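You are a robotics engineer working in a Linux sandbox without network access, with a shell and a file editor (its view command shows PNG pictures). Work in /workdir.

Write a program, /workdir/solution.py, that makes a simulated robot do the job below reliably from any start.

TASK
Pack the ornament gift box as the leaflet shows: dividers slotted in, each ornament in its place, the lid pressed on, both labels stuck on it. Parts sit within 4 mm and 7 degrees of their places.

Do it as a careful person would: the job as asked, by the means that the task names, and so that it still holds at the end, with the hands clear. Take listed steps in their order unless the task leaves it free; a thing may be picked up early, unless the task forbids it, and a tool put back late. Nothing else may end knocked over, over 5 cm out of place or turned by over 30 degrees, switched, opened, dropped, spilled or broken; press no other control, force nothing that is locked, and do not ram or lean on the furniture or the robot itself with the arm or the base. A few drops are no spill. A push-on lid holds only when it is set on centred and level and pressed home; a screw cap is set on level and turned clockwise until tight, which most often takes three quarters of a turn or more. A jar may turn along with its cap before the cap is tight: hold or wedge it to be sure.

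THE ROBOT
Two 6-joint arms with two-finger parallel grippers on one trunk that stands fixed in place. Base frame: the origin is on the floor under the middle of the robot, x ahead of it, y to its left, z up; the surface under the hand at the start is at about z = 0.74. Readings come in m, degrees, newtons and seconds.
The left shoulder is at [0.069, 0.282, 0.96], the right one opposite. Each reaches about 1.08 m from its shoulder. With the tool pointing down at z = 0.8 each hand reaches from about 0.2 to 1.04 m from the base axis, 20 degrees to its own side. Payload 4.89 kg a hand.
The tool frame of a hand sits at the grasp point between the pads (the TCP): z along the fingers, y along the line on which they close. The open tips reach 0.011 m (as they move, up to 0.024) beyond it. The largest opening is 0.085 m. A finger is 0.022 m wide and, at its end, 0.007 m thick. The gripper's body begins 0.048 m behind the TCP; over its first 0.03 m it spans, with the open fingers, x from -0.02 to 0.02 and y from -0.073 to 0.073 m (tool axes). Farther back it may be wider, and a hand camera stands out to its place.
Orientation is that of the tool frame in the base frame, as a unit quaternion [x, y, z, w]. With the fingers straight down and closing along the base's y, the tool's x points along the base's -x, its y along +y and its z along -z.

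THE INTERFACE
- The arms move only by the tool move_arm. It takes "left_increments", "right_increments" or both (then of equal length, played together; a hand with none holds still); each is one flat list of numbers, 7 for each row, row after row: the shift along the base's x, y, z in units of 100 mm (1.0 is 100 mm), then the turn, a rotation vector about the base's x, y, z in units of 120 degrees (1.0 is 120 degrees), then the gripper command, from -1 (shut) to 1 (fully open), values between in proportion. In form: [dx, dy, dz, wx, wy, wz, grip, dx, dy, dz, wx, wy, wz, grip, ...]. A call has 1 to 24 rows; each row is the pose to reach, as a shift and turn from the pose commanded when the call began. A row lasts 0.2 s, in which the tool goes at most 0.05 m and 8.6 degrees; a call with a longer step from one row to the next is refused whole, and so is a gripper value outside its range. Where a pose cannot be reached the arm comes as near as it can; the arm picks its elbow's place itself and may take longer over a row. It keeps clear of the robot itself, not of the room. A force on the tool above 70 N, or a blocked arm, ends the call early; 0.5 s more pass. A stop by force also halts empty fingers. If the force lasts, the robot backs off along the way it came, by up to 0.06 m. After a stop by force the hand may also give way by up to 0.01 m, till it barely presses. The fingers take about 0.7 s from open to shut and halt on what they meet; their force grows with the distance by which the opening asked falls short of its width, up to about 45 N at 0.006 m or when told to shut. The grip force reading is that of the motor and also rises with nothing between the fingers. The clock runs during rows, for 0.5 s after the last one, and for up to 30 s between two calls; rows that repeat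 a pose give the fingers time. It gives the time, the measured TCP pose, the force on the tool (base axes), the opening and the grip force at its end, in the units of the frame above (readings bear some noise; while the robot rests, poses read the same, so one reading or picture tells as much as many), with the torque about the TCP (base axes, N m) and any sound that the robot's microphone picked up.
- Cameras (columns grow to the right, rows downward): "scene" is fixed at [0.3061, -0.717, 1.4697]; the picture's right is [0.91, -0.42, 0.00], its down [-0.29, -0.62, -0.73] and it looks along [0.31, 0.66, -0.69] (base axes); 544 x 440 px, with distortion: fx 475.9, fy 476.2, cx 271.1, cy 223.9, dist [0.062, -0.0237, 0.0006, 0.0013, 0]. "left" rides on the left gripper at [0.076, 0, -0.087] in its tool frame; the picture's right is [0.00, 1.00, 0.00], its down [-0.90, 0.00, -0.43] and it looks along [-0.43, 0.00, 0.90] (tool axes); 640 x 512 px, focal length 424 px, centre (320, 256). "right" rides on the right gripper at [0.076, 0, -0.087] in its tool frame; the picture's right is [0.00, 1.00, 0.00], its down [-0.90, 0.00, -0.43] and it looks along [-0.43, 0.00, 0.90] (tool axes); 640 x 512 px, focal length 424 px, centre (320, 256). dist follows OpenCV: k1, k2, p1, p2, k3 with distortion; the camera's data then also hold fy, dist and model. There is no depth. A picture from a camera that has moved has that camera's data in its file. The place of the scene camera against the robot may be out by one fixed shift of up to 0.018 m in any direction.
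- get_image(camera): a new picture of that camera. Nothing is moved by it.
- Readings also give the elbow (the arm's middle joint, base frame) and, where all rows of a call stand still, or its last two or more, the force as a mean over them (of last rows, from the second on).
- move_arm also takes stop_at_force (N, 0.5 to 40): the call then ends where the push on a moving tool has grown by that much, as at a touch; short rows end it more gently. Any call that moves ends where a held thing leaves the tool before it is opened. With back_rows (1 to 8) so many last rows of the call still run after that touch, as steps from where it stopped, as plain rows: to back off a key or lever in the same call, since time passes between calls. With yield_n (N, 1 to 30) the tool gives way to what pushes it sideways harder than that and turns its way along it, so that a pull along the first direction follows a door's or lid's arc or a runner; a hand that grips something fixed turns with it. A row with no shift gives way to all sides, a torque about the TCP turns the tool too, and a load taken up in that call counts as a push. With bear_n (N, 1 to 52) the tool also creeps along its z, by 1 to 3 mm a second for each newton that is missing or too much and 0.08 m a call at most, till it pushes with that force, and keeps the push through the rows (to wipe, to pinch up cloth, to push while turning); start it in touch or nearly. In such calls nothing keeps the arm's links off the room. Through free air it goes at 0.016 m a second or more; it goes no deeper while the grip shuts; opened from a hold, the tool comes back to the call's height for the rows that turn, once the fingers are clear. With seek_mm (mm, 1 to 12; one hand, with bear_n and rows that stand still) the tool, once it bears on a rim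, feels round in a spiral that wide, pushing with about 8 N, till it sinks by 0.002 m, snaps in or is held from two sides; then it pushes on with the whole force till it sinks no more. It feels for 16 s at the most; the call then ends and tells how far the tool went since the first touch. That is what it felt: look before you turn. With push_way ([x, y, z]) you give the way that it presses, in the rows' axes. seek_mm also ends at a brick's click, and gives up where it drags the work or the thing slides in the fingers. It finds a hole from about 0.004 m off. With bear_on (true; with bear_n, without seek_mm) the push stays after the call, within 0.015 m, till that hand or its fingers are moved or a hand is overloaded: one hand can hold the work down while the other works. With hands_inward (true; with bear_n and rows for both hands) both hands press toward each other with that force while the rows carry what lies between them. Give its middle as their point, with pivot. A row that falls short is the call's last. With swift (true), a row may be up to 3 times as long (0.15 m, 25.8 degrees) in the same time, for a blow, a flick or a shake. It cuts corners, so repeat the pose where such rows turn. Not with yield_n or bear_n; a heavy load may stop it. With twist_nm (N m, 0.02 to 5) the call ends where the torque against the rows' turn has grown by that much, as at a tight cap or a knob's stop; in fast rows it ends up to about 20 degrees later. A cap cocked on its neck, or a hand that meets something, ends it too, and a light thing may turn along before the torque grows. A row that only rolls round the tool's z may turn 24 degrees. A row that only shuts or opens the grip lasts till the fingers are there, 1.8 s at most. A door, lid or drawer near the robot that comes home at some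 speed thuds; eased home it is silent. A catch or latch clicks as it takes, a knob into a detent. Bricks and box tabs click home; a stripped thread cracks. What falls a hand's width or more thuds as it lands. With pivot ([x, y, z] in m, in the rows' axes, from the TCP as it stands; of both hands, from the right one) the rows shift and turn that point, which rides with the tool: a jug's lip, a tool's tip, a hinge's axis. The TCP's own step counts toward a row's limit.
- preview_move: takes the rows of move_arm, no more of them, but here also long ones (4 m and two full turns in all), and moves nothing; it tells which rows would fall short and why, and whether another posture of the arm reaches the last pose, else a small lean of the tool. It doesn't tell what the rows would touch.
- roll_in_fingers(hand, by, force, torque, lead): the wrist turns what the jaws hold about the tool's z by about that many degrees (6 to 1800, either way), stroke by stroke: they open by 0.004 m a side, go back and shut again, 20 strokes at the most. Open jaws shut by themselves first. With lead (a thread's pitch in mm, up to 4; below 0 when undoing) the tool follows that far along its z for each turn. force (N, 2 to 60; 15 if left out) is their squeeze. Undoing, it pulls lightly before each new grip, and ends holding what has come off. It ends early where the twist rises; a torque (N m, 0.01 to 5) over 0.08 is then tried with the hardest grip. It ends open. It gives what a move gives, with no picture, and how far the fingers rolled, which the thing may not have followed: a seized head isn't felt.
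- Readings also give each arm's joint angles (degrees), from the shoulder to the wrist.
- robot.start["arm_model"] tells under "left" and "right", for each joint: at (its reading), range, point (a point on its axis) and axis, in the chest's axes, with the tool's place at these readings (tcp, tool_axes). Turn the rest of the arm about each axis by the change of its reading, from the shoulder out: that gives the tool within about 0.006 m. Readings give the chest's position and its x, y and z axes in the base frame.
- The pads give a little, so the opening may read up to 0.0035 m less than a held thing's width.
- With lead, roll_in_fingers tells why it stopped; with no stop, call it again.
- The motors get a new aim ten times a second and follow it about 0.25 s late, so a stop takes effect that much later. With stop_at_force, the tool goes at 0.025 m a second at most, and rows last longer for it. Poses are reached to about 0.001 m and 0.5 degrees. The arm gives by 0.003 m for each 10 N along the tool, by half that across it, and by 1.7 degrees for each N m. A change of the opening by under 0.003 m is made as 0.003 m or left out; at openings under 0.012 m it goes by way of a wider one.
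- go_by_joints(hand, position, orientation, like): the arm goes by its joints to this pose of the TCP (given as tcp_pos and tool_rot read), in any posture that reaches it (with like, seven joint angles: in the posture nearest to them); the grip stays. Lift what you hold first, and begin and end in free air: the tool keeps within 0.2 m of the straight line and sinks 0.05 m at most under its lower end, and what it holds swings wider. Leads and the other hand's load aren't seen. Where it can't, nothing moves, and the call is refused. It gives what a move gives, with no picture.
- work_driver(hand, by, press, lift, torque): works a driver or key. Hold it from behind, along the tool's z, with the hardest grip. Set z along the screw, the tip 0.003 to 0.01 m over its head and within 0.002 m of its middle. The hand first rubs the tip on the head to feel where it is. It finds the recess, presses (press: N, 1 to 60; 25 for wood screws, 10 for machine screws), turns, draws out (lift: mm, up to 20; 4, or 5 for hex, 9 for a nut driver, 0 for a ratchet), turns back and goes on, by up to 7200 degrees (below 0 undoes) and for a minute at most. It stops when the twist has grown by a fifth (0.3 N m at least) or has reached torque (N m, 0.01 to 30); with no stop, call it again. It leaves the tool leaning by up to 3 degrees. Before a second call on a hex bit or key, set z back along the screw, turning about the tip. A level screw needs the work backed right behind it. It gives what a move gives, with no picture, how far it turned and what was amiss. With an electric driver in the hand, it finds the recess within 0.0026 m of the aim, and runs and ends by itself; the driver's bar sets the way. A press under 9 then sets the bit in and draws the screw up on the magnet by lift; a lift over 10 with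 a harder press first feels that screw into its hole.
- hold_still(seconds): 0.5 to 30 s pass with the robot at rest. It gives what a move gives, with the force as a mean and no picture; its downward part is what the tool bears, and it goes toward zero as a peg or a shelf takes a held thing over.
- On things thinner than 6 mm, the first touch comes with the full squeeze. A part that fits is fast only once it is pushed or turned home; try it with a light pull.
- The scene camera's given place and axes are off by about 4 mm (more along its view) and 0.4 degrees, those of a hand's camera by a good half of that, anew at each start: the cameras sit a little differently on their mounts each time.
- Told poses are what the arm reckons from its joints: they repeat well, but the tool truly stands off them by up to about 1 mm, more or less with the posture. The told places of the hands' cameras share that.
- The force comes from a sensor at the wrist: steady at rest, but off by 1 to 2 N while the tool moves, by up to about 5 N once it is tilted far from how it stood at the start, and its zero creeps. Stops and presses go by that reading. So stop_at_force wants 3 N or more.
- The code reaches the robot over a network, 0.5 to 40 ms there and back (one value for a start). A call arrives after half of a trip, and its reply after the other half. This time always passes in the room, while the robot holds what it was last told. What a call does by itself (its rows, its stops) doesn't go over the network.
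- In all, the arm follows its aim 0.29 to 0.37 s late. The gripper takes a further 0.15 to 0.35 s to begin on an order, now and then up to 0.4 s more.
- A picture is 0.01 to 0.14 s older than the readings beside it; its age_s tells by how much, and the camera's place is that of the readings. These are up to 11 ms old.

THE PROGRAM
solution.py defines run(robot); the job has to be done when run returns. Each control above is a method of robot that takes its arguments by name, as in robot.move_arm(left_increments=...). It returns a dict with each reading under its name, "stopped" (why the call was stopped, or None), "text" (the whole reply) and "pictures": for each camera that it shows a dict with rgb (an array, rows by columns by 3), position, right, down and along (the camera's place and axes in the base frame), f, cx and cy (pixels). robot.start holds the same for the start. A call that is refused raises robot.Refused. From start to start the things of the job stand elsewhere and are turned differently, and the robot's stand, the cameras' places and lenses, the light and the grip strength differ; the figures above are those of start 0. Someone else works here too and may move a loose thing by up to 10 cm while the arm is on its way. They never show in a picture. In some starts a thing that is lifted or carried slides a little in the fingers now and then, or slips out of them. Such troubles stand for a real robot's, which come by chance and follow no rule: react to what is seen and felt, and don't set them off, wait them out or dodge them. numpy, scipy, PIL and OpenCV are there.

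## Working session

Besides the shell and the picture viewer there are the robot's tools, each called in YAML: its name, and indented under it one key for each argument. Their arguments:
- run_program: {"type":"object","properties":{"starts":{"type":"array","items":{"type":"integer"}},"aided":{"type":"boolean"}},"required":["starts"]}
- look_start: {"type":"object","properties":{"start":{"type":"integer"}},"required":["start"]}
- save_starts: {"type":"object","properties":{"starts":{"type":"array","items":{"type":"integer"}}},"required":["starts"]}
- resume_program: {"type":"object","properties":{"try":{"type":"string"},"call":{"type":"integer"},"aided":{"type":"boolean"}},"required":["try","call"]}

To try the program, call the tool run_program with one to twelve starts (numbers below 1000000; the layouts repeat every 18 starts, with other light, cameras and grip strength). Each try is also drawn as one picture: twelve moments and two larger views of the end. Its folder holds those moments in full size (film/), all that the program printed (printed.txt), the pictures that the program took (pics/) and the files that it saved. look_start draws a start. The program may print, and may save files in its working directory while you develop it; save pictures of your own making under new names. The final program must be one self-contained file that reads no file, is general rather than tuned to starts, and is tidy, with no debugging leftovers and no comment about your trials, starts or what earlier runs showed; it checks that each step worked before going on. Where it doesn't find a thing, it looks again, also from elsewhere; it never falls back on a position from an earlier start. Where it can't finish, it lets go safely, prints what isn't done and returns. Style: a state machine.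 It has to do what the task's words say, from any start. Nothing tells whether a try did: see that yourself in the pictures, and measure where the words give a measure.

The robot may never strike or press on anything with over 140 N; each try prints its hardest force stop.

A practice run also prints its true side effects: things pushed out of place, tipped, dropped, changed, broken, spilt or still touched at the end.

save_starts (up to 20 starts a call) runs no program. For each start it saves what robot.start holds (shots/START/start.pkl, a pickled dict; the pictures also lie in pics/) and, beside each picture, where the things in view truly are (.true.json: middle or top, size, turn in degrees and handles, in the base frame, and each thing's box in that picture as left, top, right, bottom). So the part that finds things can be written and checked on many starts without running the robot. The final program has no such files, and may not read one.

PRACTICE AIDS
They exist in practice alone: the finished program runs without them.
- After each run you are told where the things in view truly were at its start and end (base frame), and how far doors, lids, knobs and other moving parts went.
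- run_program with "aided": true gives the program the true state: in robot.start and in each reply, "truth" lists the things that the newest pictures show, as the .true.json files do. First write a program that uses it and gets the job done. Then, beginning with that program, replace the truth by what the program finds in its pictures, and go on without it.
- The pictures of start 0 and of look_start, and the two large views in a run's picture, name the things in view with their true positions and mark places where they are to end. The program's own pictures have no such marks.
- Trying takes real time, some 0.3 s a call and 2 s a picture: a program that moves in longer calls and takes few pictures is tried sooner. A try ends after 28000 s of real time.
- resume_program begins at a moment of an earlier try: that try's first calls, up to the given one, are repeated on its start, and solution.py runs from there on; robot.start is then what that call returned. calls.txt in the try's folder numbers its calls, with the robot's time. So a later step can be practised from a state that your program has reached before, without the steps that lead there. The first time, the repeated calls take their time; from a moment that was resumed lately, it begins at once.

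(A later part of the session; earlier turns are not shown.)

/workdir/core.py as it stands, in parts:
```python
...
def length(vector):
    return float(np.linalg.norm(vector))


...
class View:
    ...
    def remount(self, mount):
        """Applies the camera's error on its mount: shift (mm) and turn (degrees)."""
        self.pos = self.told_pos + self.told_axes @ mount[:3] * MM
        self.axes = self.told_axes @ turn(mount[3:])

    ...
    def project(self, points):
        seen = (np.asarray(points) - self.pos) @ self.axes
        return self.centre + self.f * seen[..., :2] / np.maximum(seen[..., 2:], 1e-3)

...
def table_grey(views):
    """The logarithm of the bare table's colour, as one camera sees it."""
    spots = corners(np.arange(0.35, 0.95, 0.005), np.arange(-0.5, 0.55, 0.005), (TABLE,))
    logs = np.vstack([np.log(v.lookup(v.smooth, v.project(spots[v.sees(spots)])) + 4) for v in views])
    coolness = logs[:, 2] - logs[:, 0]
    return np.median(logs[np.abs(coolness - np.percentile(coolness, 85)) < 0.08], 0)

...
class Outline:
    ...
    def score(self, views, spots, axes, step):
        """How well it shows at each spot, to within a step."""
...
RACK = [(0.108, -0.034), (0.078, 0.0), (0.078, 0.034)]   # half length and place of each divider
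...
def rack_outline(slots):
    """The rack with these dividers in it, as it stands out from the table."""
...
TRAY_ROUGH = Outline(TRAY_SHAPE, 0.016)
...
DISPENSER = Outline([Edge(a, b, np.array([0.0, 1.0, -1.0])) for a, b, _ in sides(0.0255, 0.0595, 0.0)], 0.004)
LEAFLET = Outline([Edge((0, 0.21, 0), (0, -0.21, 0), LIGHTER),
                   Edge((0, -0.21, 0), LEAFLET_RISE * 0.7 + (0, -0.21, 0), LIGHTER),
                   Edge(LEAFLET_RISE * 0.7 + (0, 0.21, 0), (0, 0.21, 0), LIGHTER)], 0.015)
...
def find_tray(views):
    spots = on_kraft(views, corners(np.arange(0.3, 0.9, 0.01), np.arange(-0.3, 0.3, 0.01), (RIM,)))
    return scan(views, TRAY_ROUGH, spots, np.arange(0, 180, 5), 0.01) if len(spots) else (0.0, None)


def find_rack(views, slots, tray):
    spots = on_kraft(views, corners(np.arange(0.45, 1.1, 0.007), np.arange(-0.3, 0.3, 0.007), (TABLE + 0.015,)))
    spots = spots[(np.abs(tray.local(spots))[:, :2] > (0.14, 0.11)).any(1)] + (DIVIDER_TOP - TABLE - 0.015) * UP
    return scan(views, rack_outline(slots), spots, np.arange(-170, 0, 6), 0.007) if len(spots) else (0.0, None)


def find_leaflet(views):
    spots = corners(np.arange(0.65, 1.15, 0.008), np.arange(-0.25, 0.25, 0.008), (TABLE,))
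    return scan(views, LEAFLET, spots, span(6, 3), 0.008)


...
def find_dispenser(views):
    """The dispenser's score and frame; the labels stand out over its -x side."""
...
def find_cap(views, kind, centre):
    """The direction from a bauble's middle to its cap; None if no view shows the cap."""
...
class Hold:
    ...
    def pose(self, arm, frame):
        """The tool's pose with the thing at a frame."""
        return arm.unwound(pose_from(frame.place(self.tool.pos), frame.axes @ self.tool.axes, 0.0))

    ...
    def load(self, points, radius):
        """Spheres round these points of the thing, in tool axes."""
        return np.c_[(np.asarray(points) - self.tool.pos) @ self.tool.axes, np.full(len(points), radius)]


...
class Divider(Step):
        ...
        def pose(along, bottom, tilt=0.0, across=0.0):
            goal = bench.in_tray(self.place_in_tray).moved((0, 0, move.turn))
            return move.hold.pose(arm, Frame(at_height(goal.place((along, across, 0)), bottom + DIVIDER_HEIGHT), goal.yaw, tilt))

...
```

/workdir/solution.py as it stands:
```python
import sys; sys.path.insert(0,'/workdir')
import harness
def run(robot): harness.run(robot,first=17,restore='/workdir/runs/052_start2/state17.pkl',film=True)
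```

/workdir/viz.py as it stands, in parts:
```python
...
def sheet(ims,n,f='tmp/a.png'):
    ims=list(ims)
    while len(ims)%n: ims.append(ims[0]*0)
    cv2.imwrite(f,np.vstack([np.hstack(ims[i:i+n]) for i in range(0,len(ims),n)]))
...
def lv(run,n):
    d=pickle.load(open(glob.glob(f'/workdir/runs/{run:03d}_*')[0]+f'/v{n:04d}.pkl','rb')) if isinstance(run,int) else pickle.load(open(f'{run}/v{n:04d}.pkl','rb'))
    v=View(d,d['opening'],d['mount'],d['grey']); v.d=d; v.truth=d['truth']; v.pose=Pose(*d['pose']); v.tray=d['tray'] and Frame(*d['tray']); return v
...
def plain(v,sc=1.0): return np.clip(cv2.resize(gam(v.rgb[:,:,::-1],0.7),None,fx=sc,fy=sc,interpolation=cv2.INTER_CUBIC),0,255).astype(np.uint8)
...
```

View /workdir/tmp/a.png

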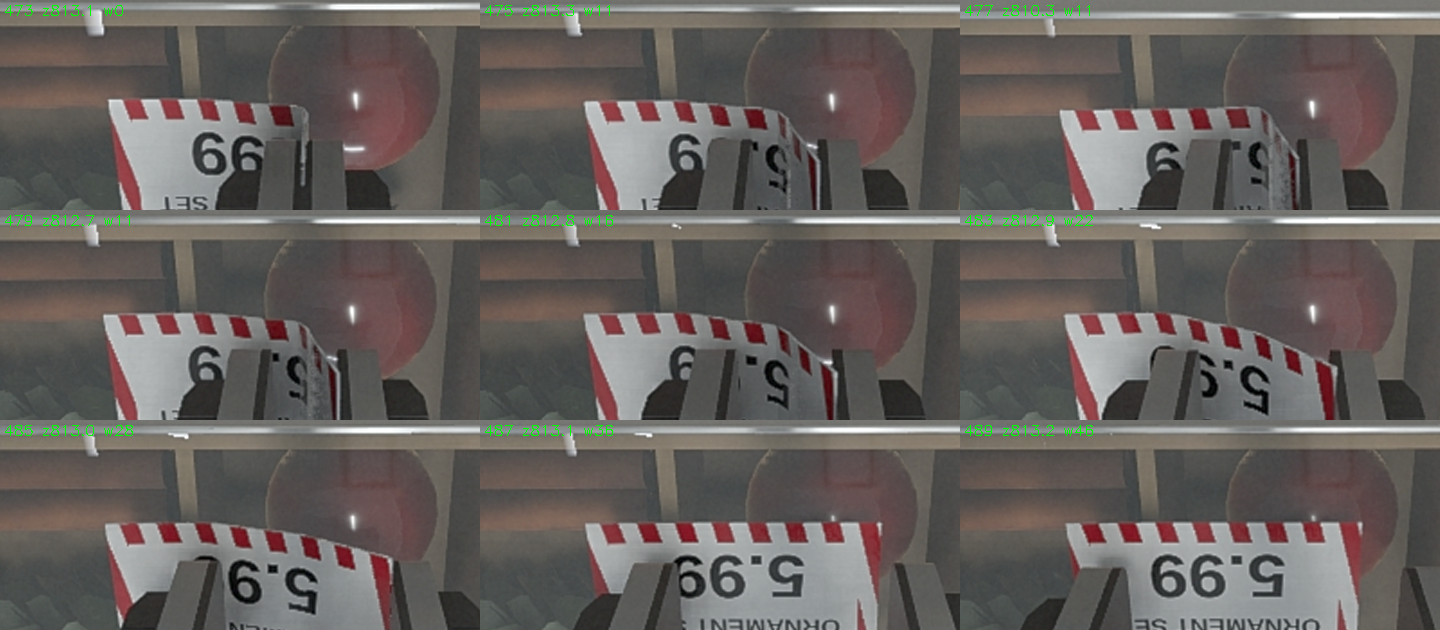

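```bash
cd /workdir; python3 - <<'EOF'
from viz import *
import os
R='runs/052_start5'
ns=[int(f[1:5]) for f in sorted(os.listdir(R)) if f[0]=='v' and f.endswith('pkl')][:12]
V=[lv(R,n) for n in ns]; g=lv(R,ns[-1])
greys={}
for v in V:
    v.remount(np.zeros(6))
    if v.grey is None: v.grey=[w for w in V[6:] if (w.pos[1]>0.1)==(v.pos[1]>0.1)][0].grey
for S in (V[:6],V[6:12]):
    t=find_tray(S); print('tray',t,'\nleaf',find_leaflet(S),'\ndisp',find_dispenser(S),'\nrack',find_rack(S,RACK,t[1]))
print([x for v in V[:6] for x in v.truth if 'disp' in x['name'] or 'leaf' in x['name'] or 'lid' in x['name']][:4])
sheet([plain(v,.7) for v in V[:6]],3)
EOF
```

```text
tray (0.4271380777512024, Frame(pos=array([ 0.638, -0.035,  0.784]), yaw=127.56302587245729, pitch=0.0, roll=0.0)) 
leaf (0.14970240919399463, Frame(pos=array([ 0.999, -0.028,  0.74 ]), yaw=-0.24135615051764378, pitch=0.0, roll=0.0)) 
disp (0.3908652295463996, Frame(pos=array([ 0.753, -0.284,  0.78 ]), yaw=np.float64(-20.294509887695312), pitch=0.0, roll=0.0)) 
rack (0.24556673132629864, Frame(pos=array([ 0.928, -0.006,  0.782]), yaw=-86.37799079227587, pitch=0.0, roll=0.0))
tray (0.3819986656335352, Frame(pos=array([ 0.638, -0.035,  0.784]), yaw=127.56302587245729, pitch=0.0, roll=0.0)) 
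leaf (0.07521877928281667, Frame(pos=array([0.978, 0.023, 0.74 ]), yaw=2.1383015917176995, pitch=0.0, roll=0.0)) 
disp (0.29578367790921, Frame(pos=array([ 0.753, -0.284,  0.78 ]), yaw=np.float64(-19.907969437543215), pitch=0.0, roll=0.0)) 
rack (0.1717765809821364, Frame(pos=array([ 0.928, -0.007,  0.782]), yaw=-86.50398772303447, pitch=0.0, roll=0.0))
[]
```

View /workdir/tmp/a.png

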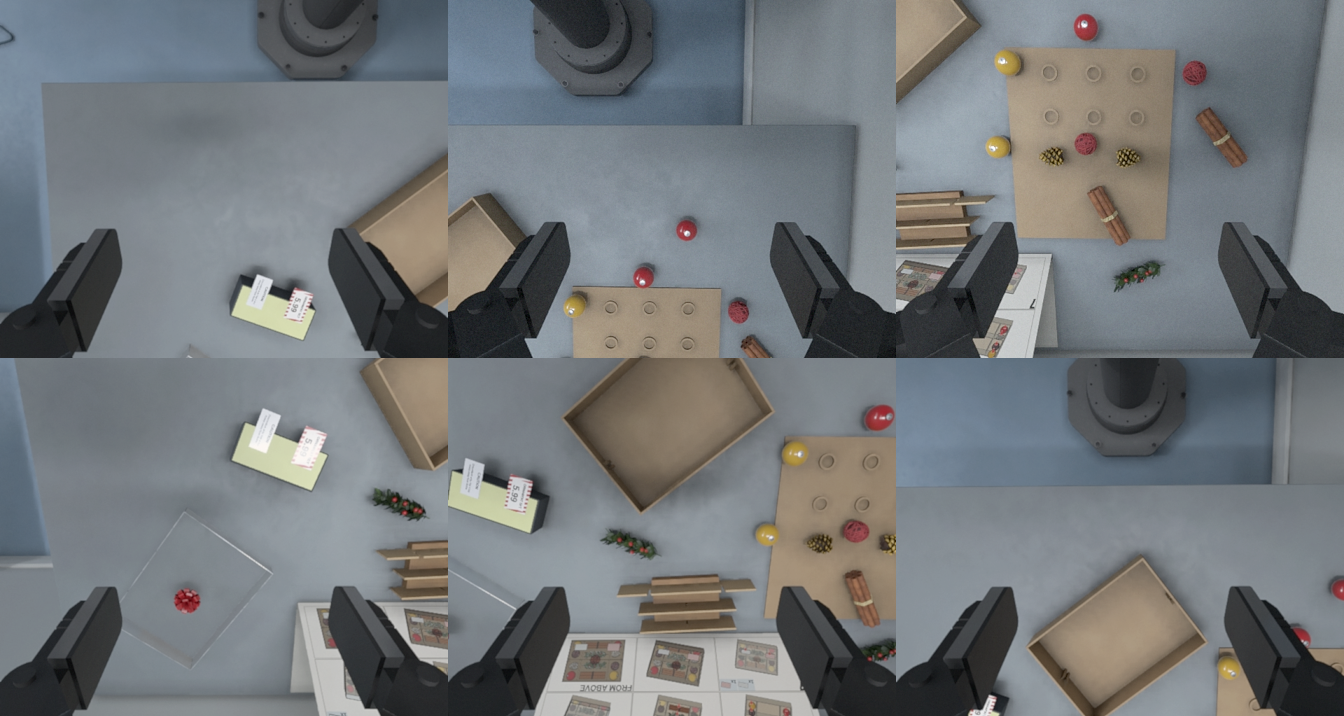

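```bash
cd /workdir && cat > t_surv.py <<'EOF'
from viz import *
import os,sys
def survey(R,k=0):
    ns=[int(f[1:5]) for f in sorted(os.listdir(R)) if f[0]=='v' and f.endswith('pkl')]
    V=[lv(R,n) for n in ns[6*k:6*k+6]]
    L=V[1:3]; Rr=[V[0]]+V[3:]
    for S in (L,Rr):
        g=table_grey(S)
        for v in S: v.grey=g
    return V
if __name__=='__main__':
  for R,k in [(f'runs/052_start{s}',0) for s in (0,1,2,4,5,8)]+[('runs/052_start5',1),('runs/052_start5',2)]+[(f'runs/053_start{s}',0) for s in range(9,15)]:
    V=survey(R,k); t=find_tray(V); o=R[-7:]+' %d'%k
    for n,(s,f),O in (('tray',t,TRAY_ROUGH),('leaf',find_leaflet(V),LEAFLET),('disp',find_dispenser(V),DISPENSER),('rack',find_rack(V,RACK,t[1]),rack_outline(RACK))):
        o+=' | %s %.2f %.2f'%(n,s,max(O.score([v],f.pos[None],f.axes,0.001)[0] for v in V))
        if n in('leaf','rack'): o+=' (%.3f %.3f %.0f)'%(f.pos[0],f.pos[1],f.yaw)
    print(o,flush=True)
EOF
python3 t_surv.py
```

```text
_start0 0 | tray 0.32 0.52 | leaf 0.28 0.56 (0.898 -0.038 -1) | disp 0.25 0.53 | rack 0.26 0.42 (0.832 -0.015 -88)
_start1 0 | tray 0.45 0.68 | leaf 0.33 0.54 (0.950 -0.014 1) | disp 0.27 0.47 | rack 0.28 0.48 (0.873 -0.062 -99)
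_start2 0 | tray 0.37 0.66 | leaf 0.36 0.61 (0.790 0.022 0) | disp 0.31 0.51 | rack 0.34 0.60 (0.702 -0.011 -74)
_start4 0 | tray 0.37 0.61 | leaf 0.15 0.40 (0.987 -0.030 2) | disp 0.18 0.28 | rack 0.21 0.47 (0.932 -0.062 -90)
_start5 0 | tray 0.43 0.60 | leaf 0.15 0.38 (0.999 -0.028 -0) | disp 0.39 0.52 | rack 0.25 0.44 (0.928 -0.006 -86)
_start8 0 | tray 0.37 0.60 | leaf 0.25 0.52 (0.942 -0.028 0) | disp 0.27 0.42 | rack 0.21 0.46 (0.860 -0.056 -78)
_start5 1 | tray 0.38 0.61 | leaf 0.08 0.31 (0.978 0.023 2) | disp 0.30 0.50 | rack 0.17 0.32 (0.928 -0.007 -87)
_start5 2 | tray 0.42 0.60 | leaf 0.17 0.33 (0.995 -0.025 0) | disp 0.40 0.52 | rack 0.25 0.45 (0.928 -0.007 -86)
_start9 0 | tray 0.39 0.63 | leaf 0.29 0.53 (0.900 -0.021 -2) | disp 0.36 0.51 | rack 0.30 0.45 (0.805 -0.134 -107)
start10 0 | tray 0.33 0.60 | leaf 0.26 0.51 (0.946 0.023 -0) | disp 0.25 0.51 | rack 0.25 0.50 (0.849 0.034 -111)
start11 0 | tray 0.32 0.63 | leaf 0.26 0.53 (0.795 -0.024 0) | disp 0.33 0.53 | rack 0.32 0.60 (0.702 -0.056 -70)
start12 0 | tray 0.39 0.60 | leaf 0.31 0.55 (0.891 -0.027 -0) | disp 0.29 0.53 | rack 0.35 0.57 (0.779 -0.059 -57)
start13 0 | tray 0.37 0.57 | leaf 0.29 0.52 (0.946 0.075 -0) | disp 0.39 0.56 | rack 0.25 0.48 (0.813 0.023 -107)
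start14 0 | tray 0.39 0.60 | leaf 0.28 0.46 (0.947 -0.026 0) | disp 0.33 0.51 | rack 0.27 0.47 (0.885 -0.027 -89)
```

```bash
cd /workdir && sed -n '/#11 /,/#12 /p' runs/052_start2/log.txt; python3 - <<'EOF'
from viz import *
import os
R='runs/052_start2'; ims=[]
for f in sorted(os.listdir(R)):
    if f[0]=='v' and f.endswith('pkl') and 279<=int(f[1:5])<=307:
        v=lv(R,int(f[1:5])); x=min([x for x in v.truth if x['name']=='red bauble'],key=lambda x:length(v.project(np.array(x['centre']))-v.centre))
        c=v.project(np.array(x['centre'])).astype(int); im=np.pad(plain(v),((80,80),(80,80),(0,0)))[c[1]:c[1]+160,c[0]:c[0]+160]; im=cv2.resize(im,None,fx=1.6,fy=1.6); ims.append(im); print(f,v.d['tag'][1],x['centre'],x['yaw'],x['tilt'],round(v.pose.yaw),np.round(v.pose.lean),find_cap([v],'red',np.array(x['centre'])))
sheet(ims,5)
EOF
```

```text
#11 the second red bauble  @278 t=521
   find>pick @291 cpu 1
   pick>place @299 cpu 0 left lean 0 yaw 1 open 51 w 34.7 
   place>check @305 cpu 0 trayerr [ 0.6 -0.3  0.2]
   check>done @307 cpu 0 err [-2.4 -5.1  0. ] trayerr [ 0.8 -1.1 -0.4] TRUE [-1.1 -1.7  0. ] tilt 119
#12 the first cinnamon bundle  @307 t=577
v0280.pkl find [0.645, 0.492, 0.756] 125.0 131 -23 [-20.   8.   0.] None
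v0282.pkl find [0.645, 0.492, 0.756] 125.0 131 -8 [38. -5.  0.] [-0.62   0.727 -0.296]
v0284.pkl find [0.645, 0.492, 0.756] 125.0 131 72 [12. 36.  0.] None
v0286.pkl find [0.645, 0.492, 0.756] 125.0 131 147 [-32.  21.   0.] [ 0.949  0.27  -0.161]
v0289.pkl find [0.645, 0.492, 0.756] 125.0 131 -133 [ 0. -0.  0.] [0.226 0.966 0.128]
v0291.pkl find [0.645, 0.492, 0.756] 125.0 131 -88 [ 0. -0.  0.] [-0.067  0.996  0.062]
v0293.pkl pick [0.645, 0.492, 0.756] 125.0 131 1 [0. 0. 0.] [0.237 0.73  0.641]
v0301.pkl place [0.546, 0.069, 0.84] 118.0 131 -6 [ 0. -0.  0.] [0.41  0.425 0.807]
v0307.pkl check [0.548, 0.068, 0.76] 127.0 119 -9 [-22.   3.   0.] None
```

View /workdir/tmp/a.png

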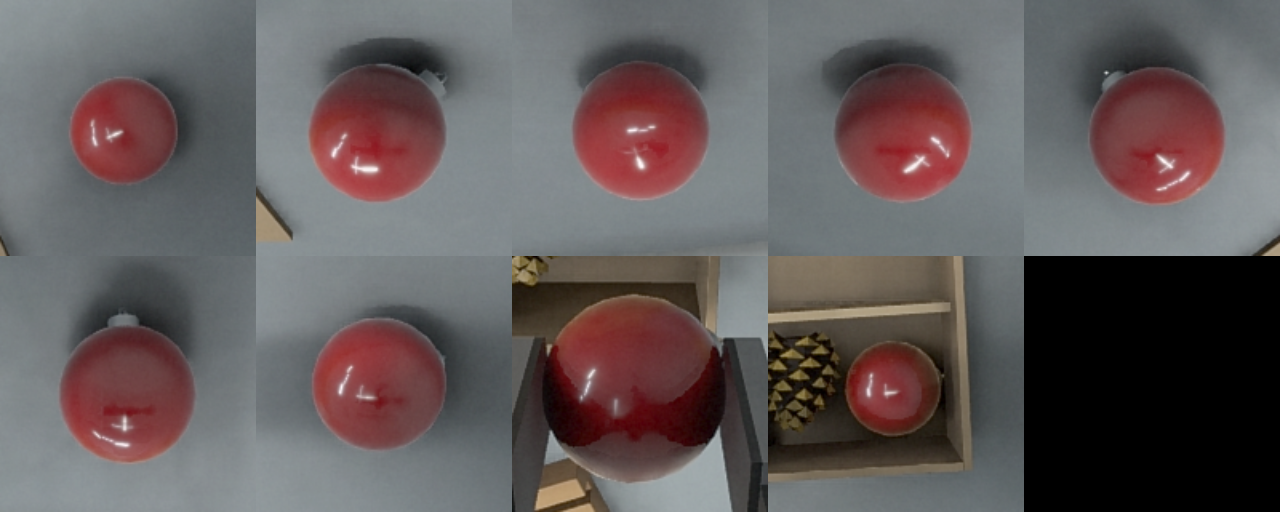

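```bash
cd /workdir && ls shots | tr '\n' ' '; python3 - <<'EOF'
import glob,json,numpy as np
for s in range(18):
    T={}
    for f in glob.glob(f'shots/{s}/**/*.true.json',recursive=True):
        d=json.load(open(f)); d=d if isinstance(d,list) else d.get('things',d)
        for x in d: T[(x['name'],tuple(x.get('centre') or x.get('middle') or x.get('top')))]=x
    print(s,' '.join('%s(%.2f,%.2f)t%s'%(k[0].split()[0][:4]+k[0].split()[-1][0],k[1][0],k[1][1],x.get('tilt')) for k,x in T.items() if any(w in k[0] for w in('bauble','cone','sprig','cinn')) and (x.get('tilt',0)>8 or k[1][0]>1.0 or k[1][1]>.52)))
EOF
```

```text
0 1 10 11 12 13 14 15 16 17 2 3 4 5 6 7 8 9 0 gildc(0.73,0.33)t90 gildc(0.73,0.20)t90 cinnb(1.01,0.34)t0
1 gildc(0.77,0.32)t90 gildc(0.77,0.20)t90 berrs(1.01,0.29)t0
2 redb(0.65,0.49)t131 gildc(0.62,0.37)t90 gildc(0.62,0.25)t90
3 gildc(0.62,0.32)t90 gildc(0.62,0.20)t90
4 gildc(0.81,0.37)t90 gildc(0.81,0.25)t90 cinnb(1.12,0.33)t0 berrs(1.03,0.25)t0
5 gildc(0.82,0.32)t90 gildc(0.82,0.20)t90 berrs(1.03,0.33)t0
6 gildc(0.77,0.32)t90 gildc(0.77,0.20)t90
7 gildc(0.72,0.37)t90 gildc(0.72,0.25)t90
8 gildc(0.77,0.32)t90 gildc(0.77,0.20)t90 cinnb(1.00,0.39)t0
9 goldb(0.62,0.15)t129 gildc(0.72,0.32)t90 gildc(0.72,0.20)t90
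10 gildc(0.77,0.37)t90 gildc(0.77,0.25)t90 berrs(1.00,0.33)t0
11 gildc(0.62,0.32)t90 gildc(0.62,0.20)t90
12 gildc(0.72,0.32)t90 gildc(0.72,0.20)t90
13 gildc(0.77,0.42)t90 gildc(0.77,0.30)t90
14 gildc(0.78,0.32)t90 gildc(0.78,0.20)t90
15 gildc(0.62,0.32)t90 gildc(0.62,0.20)t90
16 gildc(0.63,0.43)t90 gildc(0.63,0.31)t90
17 redb(0.56,0.33)t130 goldb(0.71,0.33)t28 gildc(0.77,0.32)t90 gildc(0.77,0.20)t90 cinnb(1.01,0.27)t0
```

```bash
cd /workdir && ls && wc -l src/*.py && cat sol.sh build.sh
```

```text
__pycache__
base_lib.py
build.sh
core.py
dev.py
ds.py
ed.py
geo.py
harness.py
lg.py
mont.py
mounts.pkl
mv.py
off.py
pics
runs
shots
sm.py
sol.sh
solution.py
src
start0
t_berry.py
t_cal.py
t_cal2.py
t_cap.py
t_col.py
t_fall.py
t_fall2.py
t_fall3.py
t_film.py
t_fit.py
t_fix.py
t_hand.py
t_lab.py
t_lid.py
t_m1.py
t_orn.py
t_spot.py
t_surv.py
t_tray.py
tmp
tools_m.py
tr.py
viz.py
vr.py
vw.py
vz.py
    97 src/10_geometry.py
    93 src/20_view.py
   177 src/25_outline.py
   104 src/26_fixtures.py
   180 src/27_ornaments.py
   103 src/28_fallen.py
   268 src/30_arm.py
   255 src/40_bench.py
   183 src/50_steps.py
   235 src/52_divider.py
   332 src/55_ornament.py
   314 src/60_lid.py
    56 src/70_run.py
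  2397 total
#!/bin/sh
# sol.sh 'args'
sh /workdir/build.sh
printf "import sys; sys.path.insert(0,'/workdir')\nimport harness\ndef run(robot): harness.run(robot,$1)\n" > /workdir/solution.py
cat src/*.py > core.py
```

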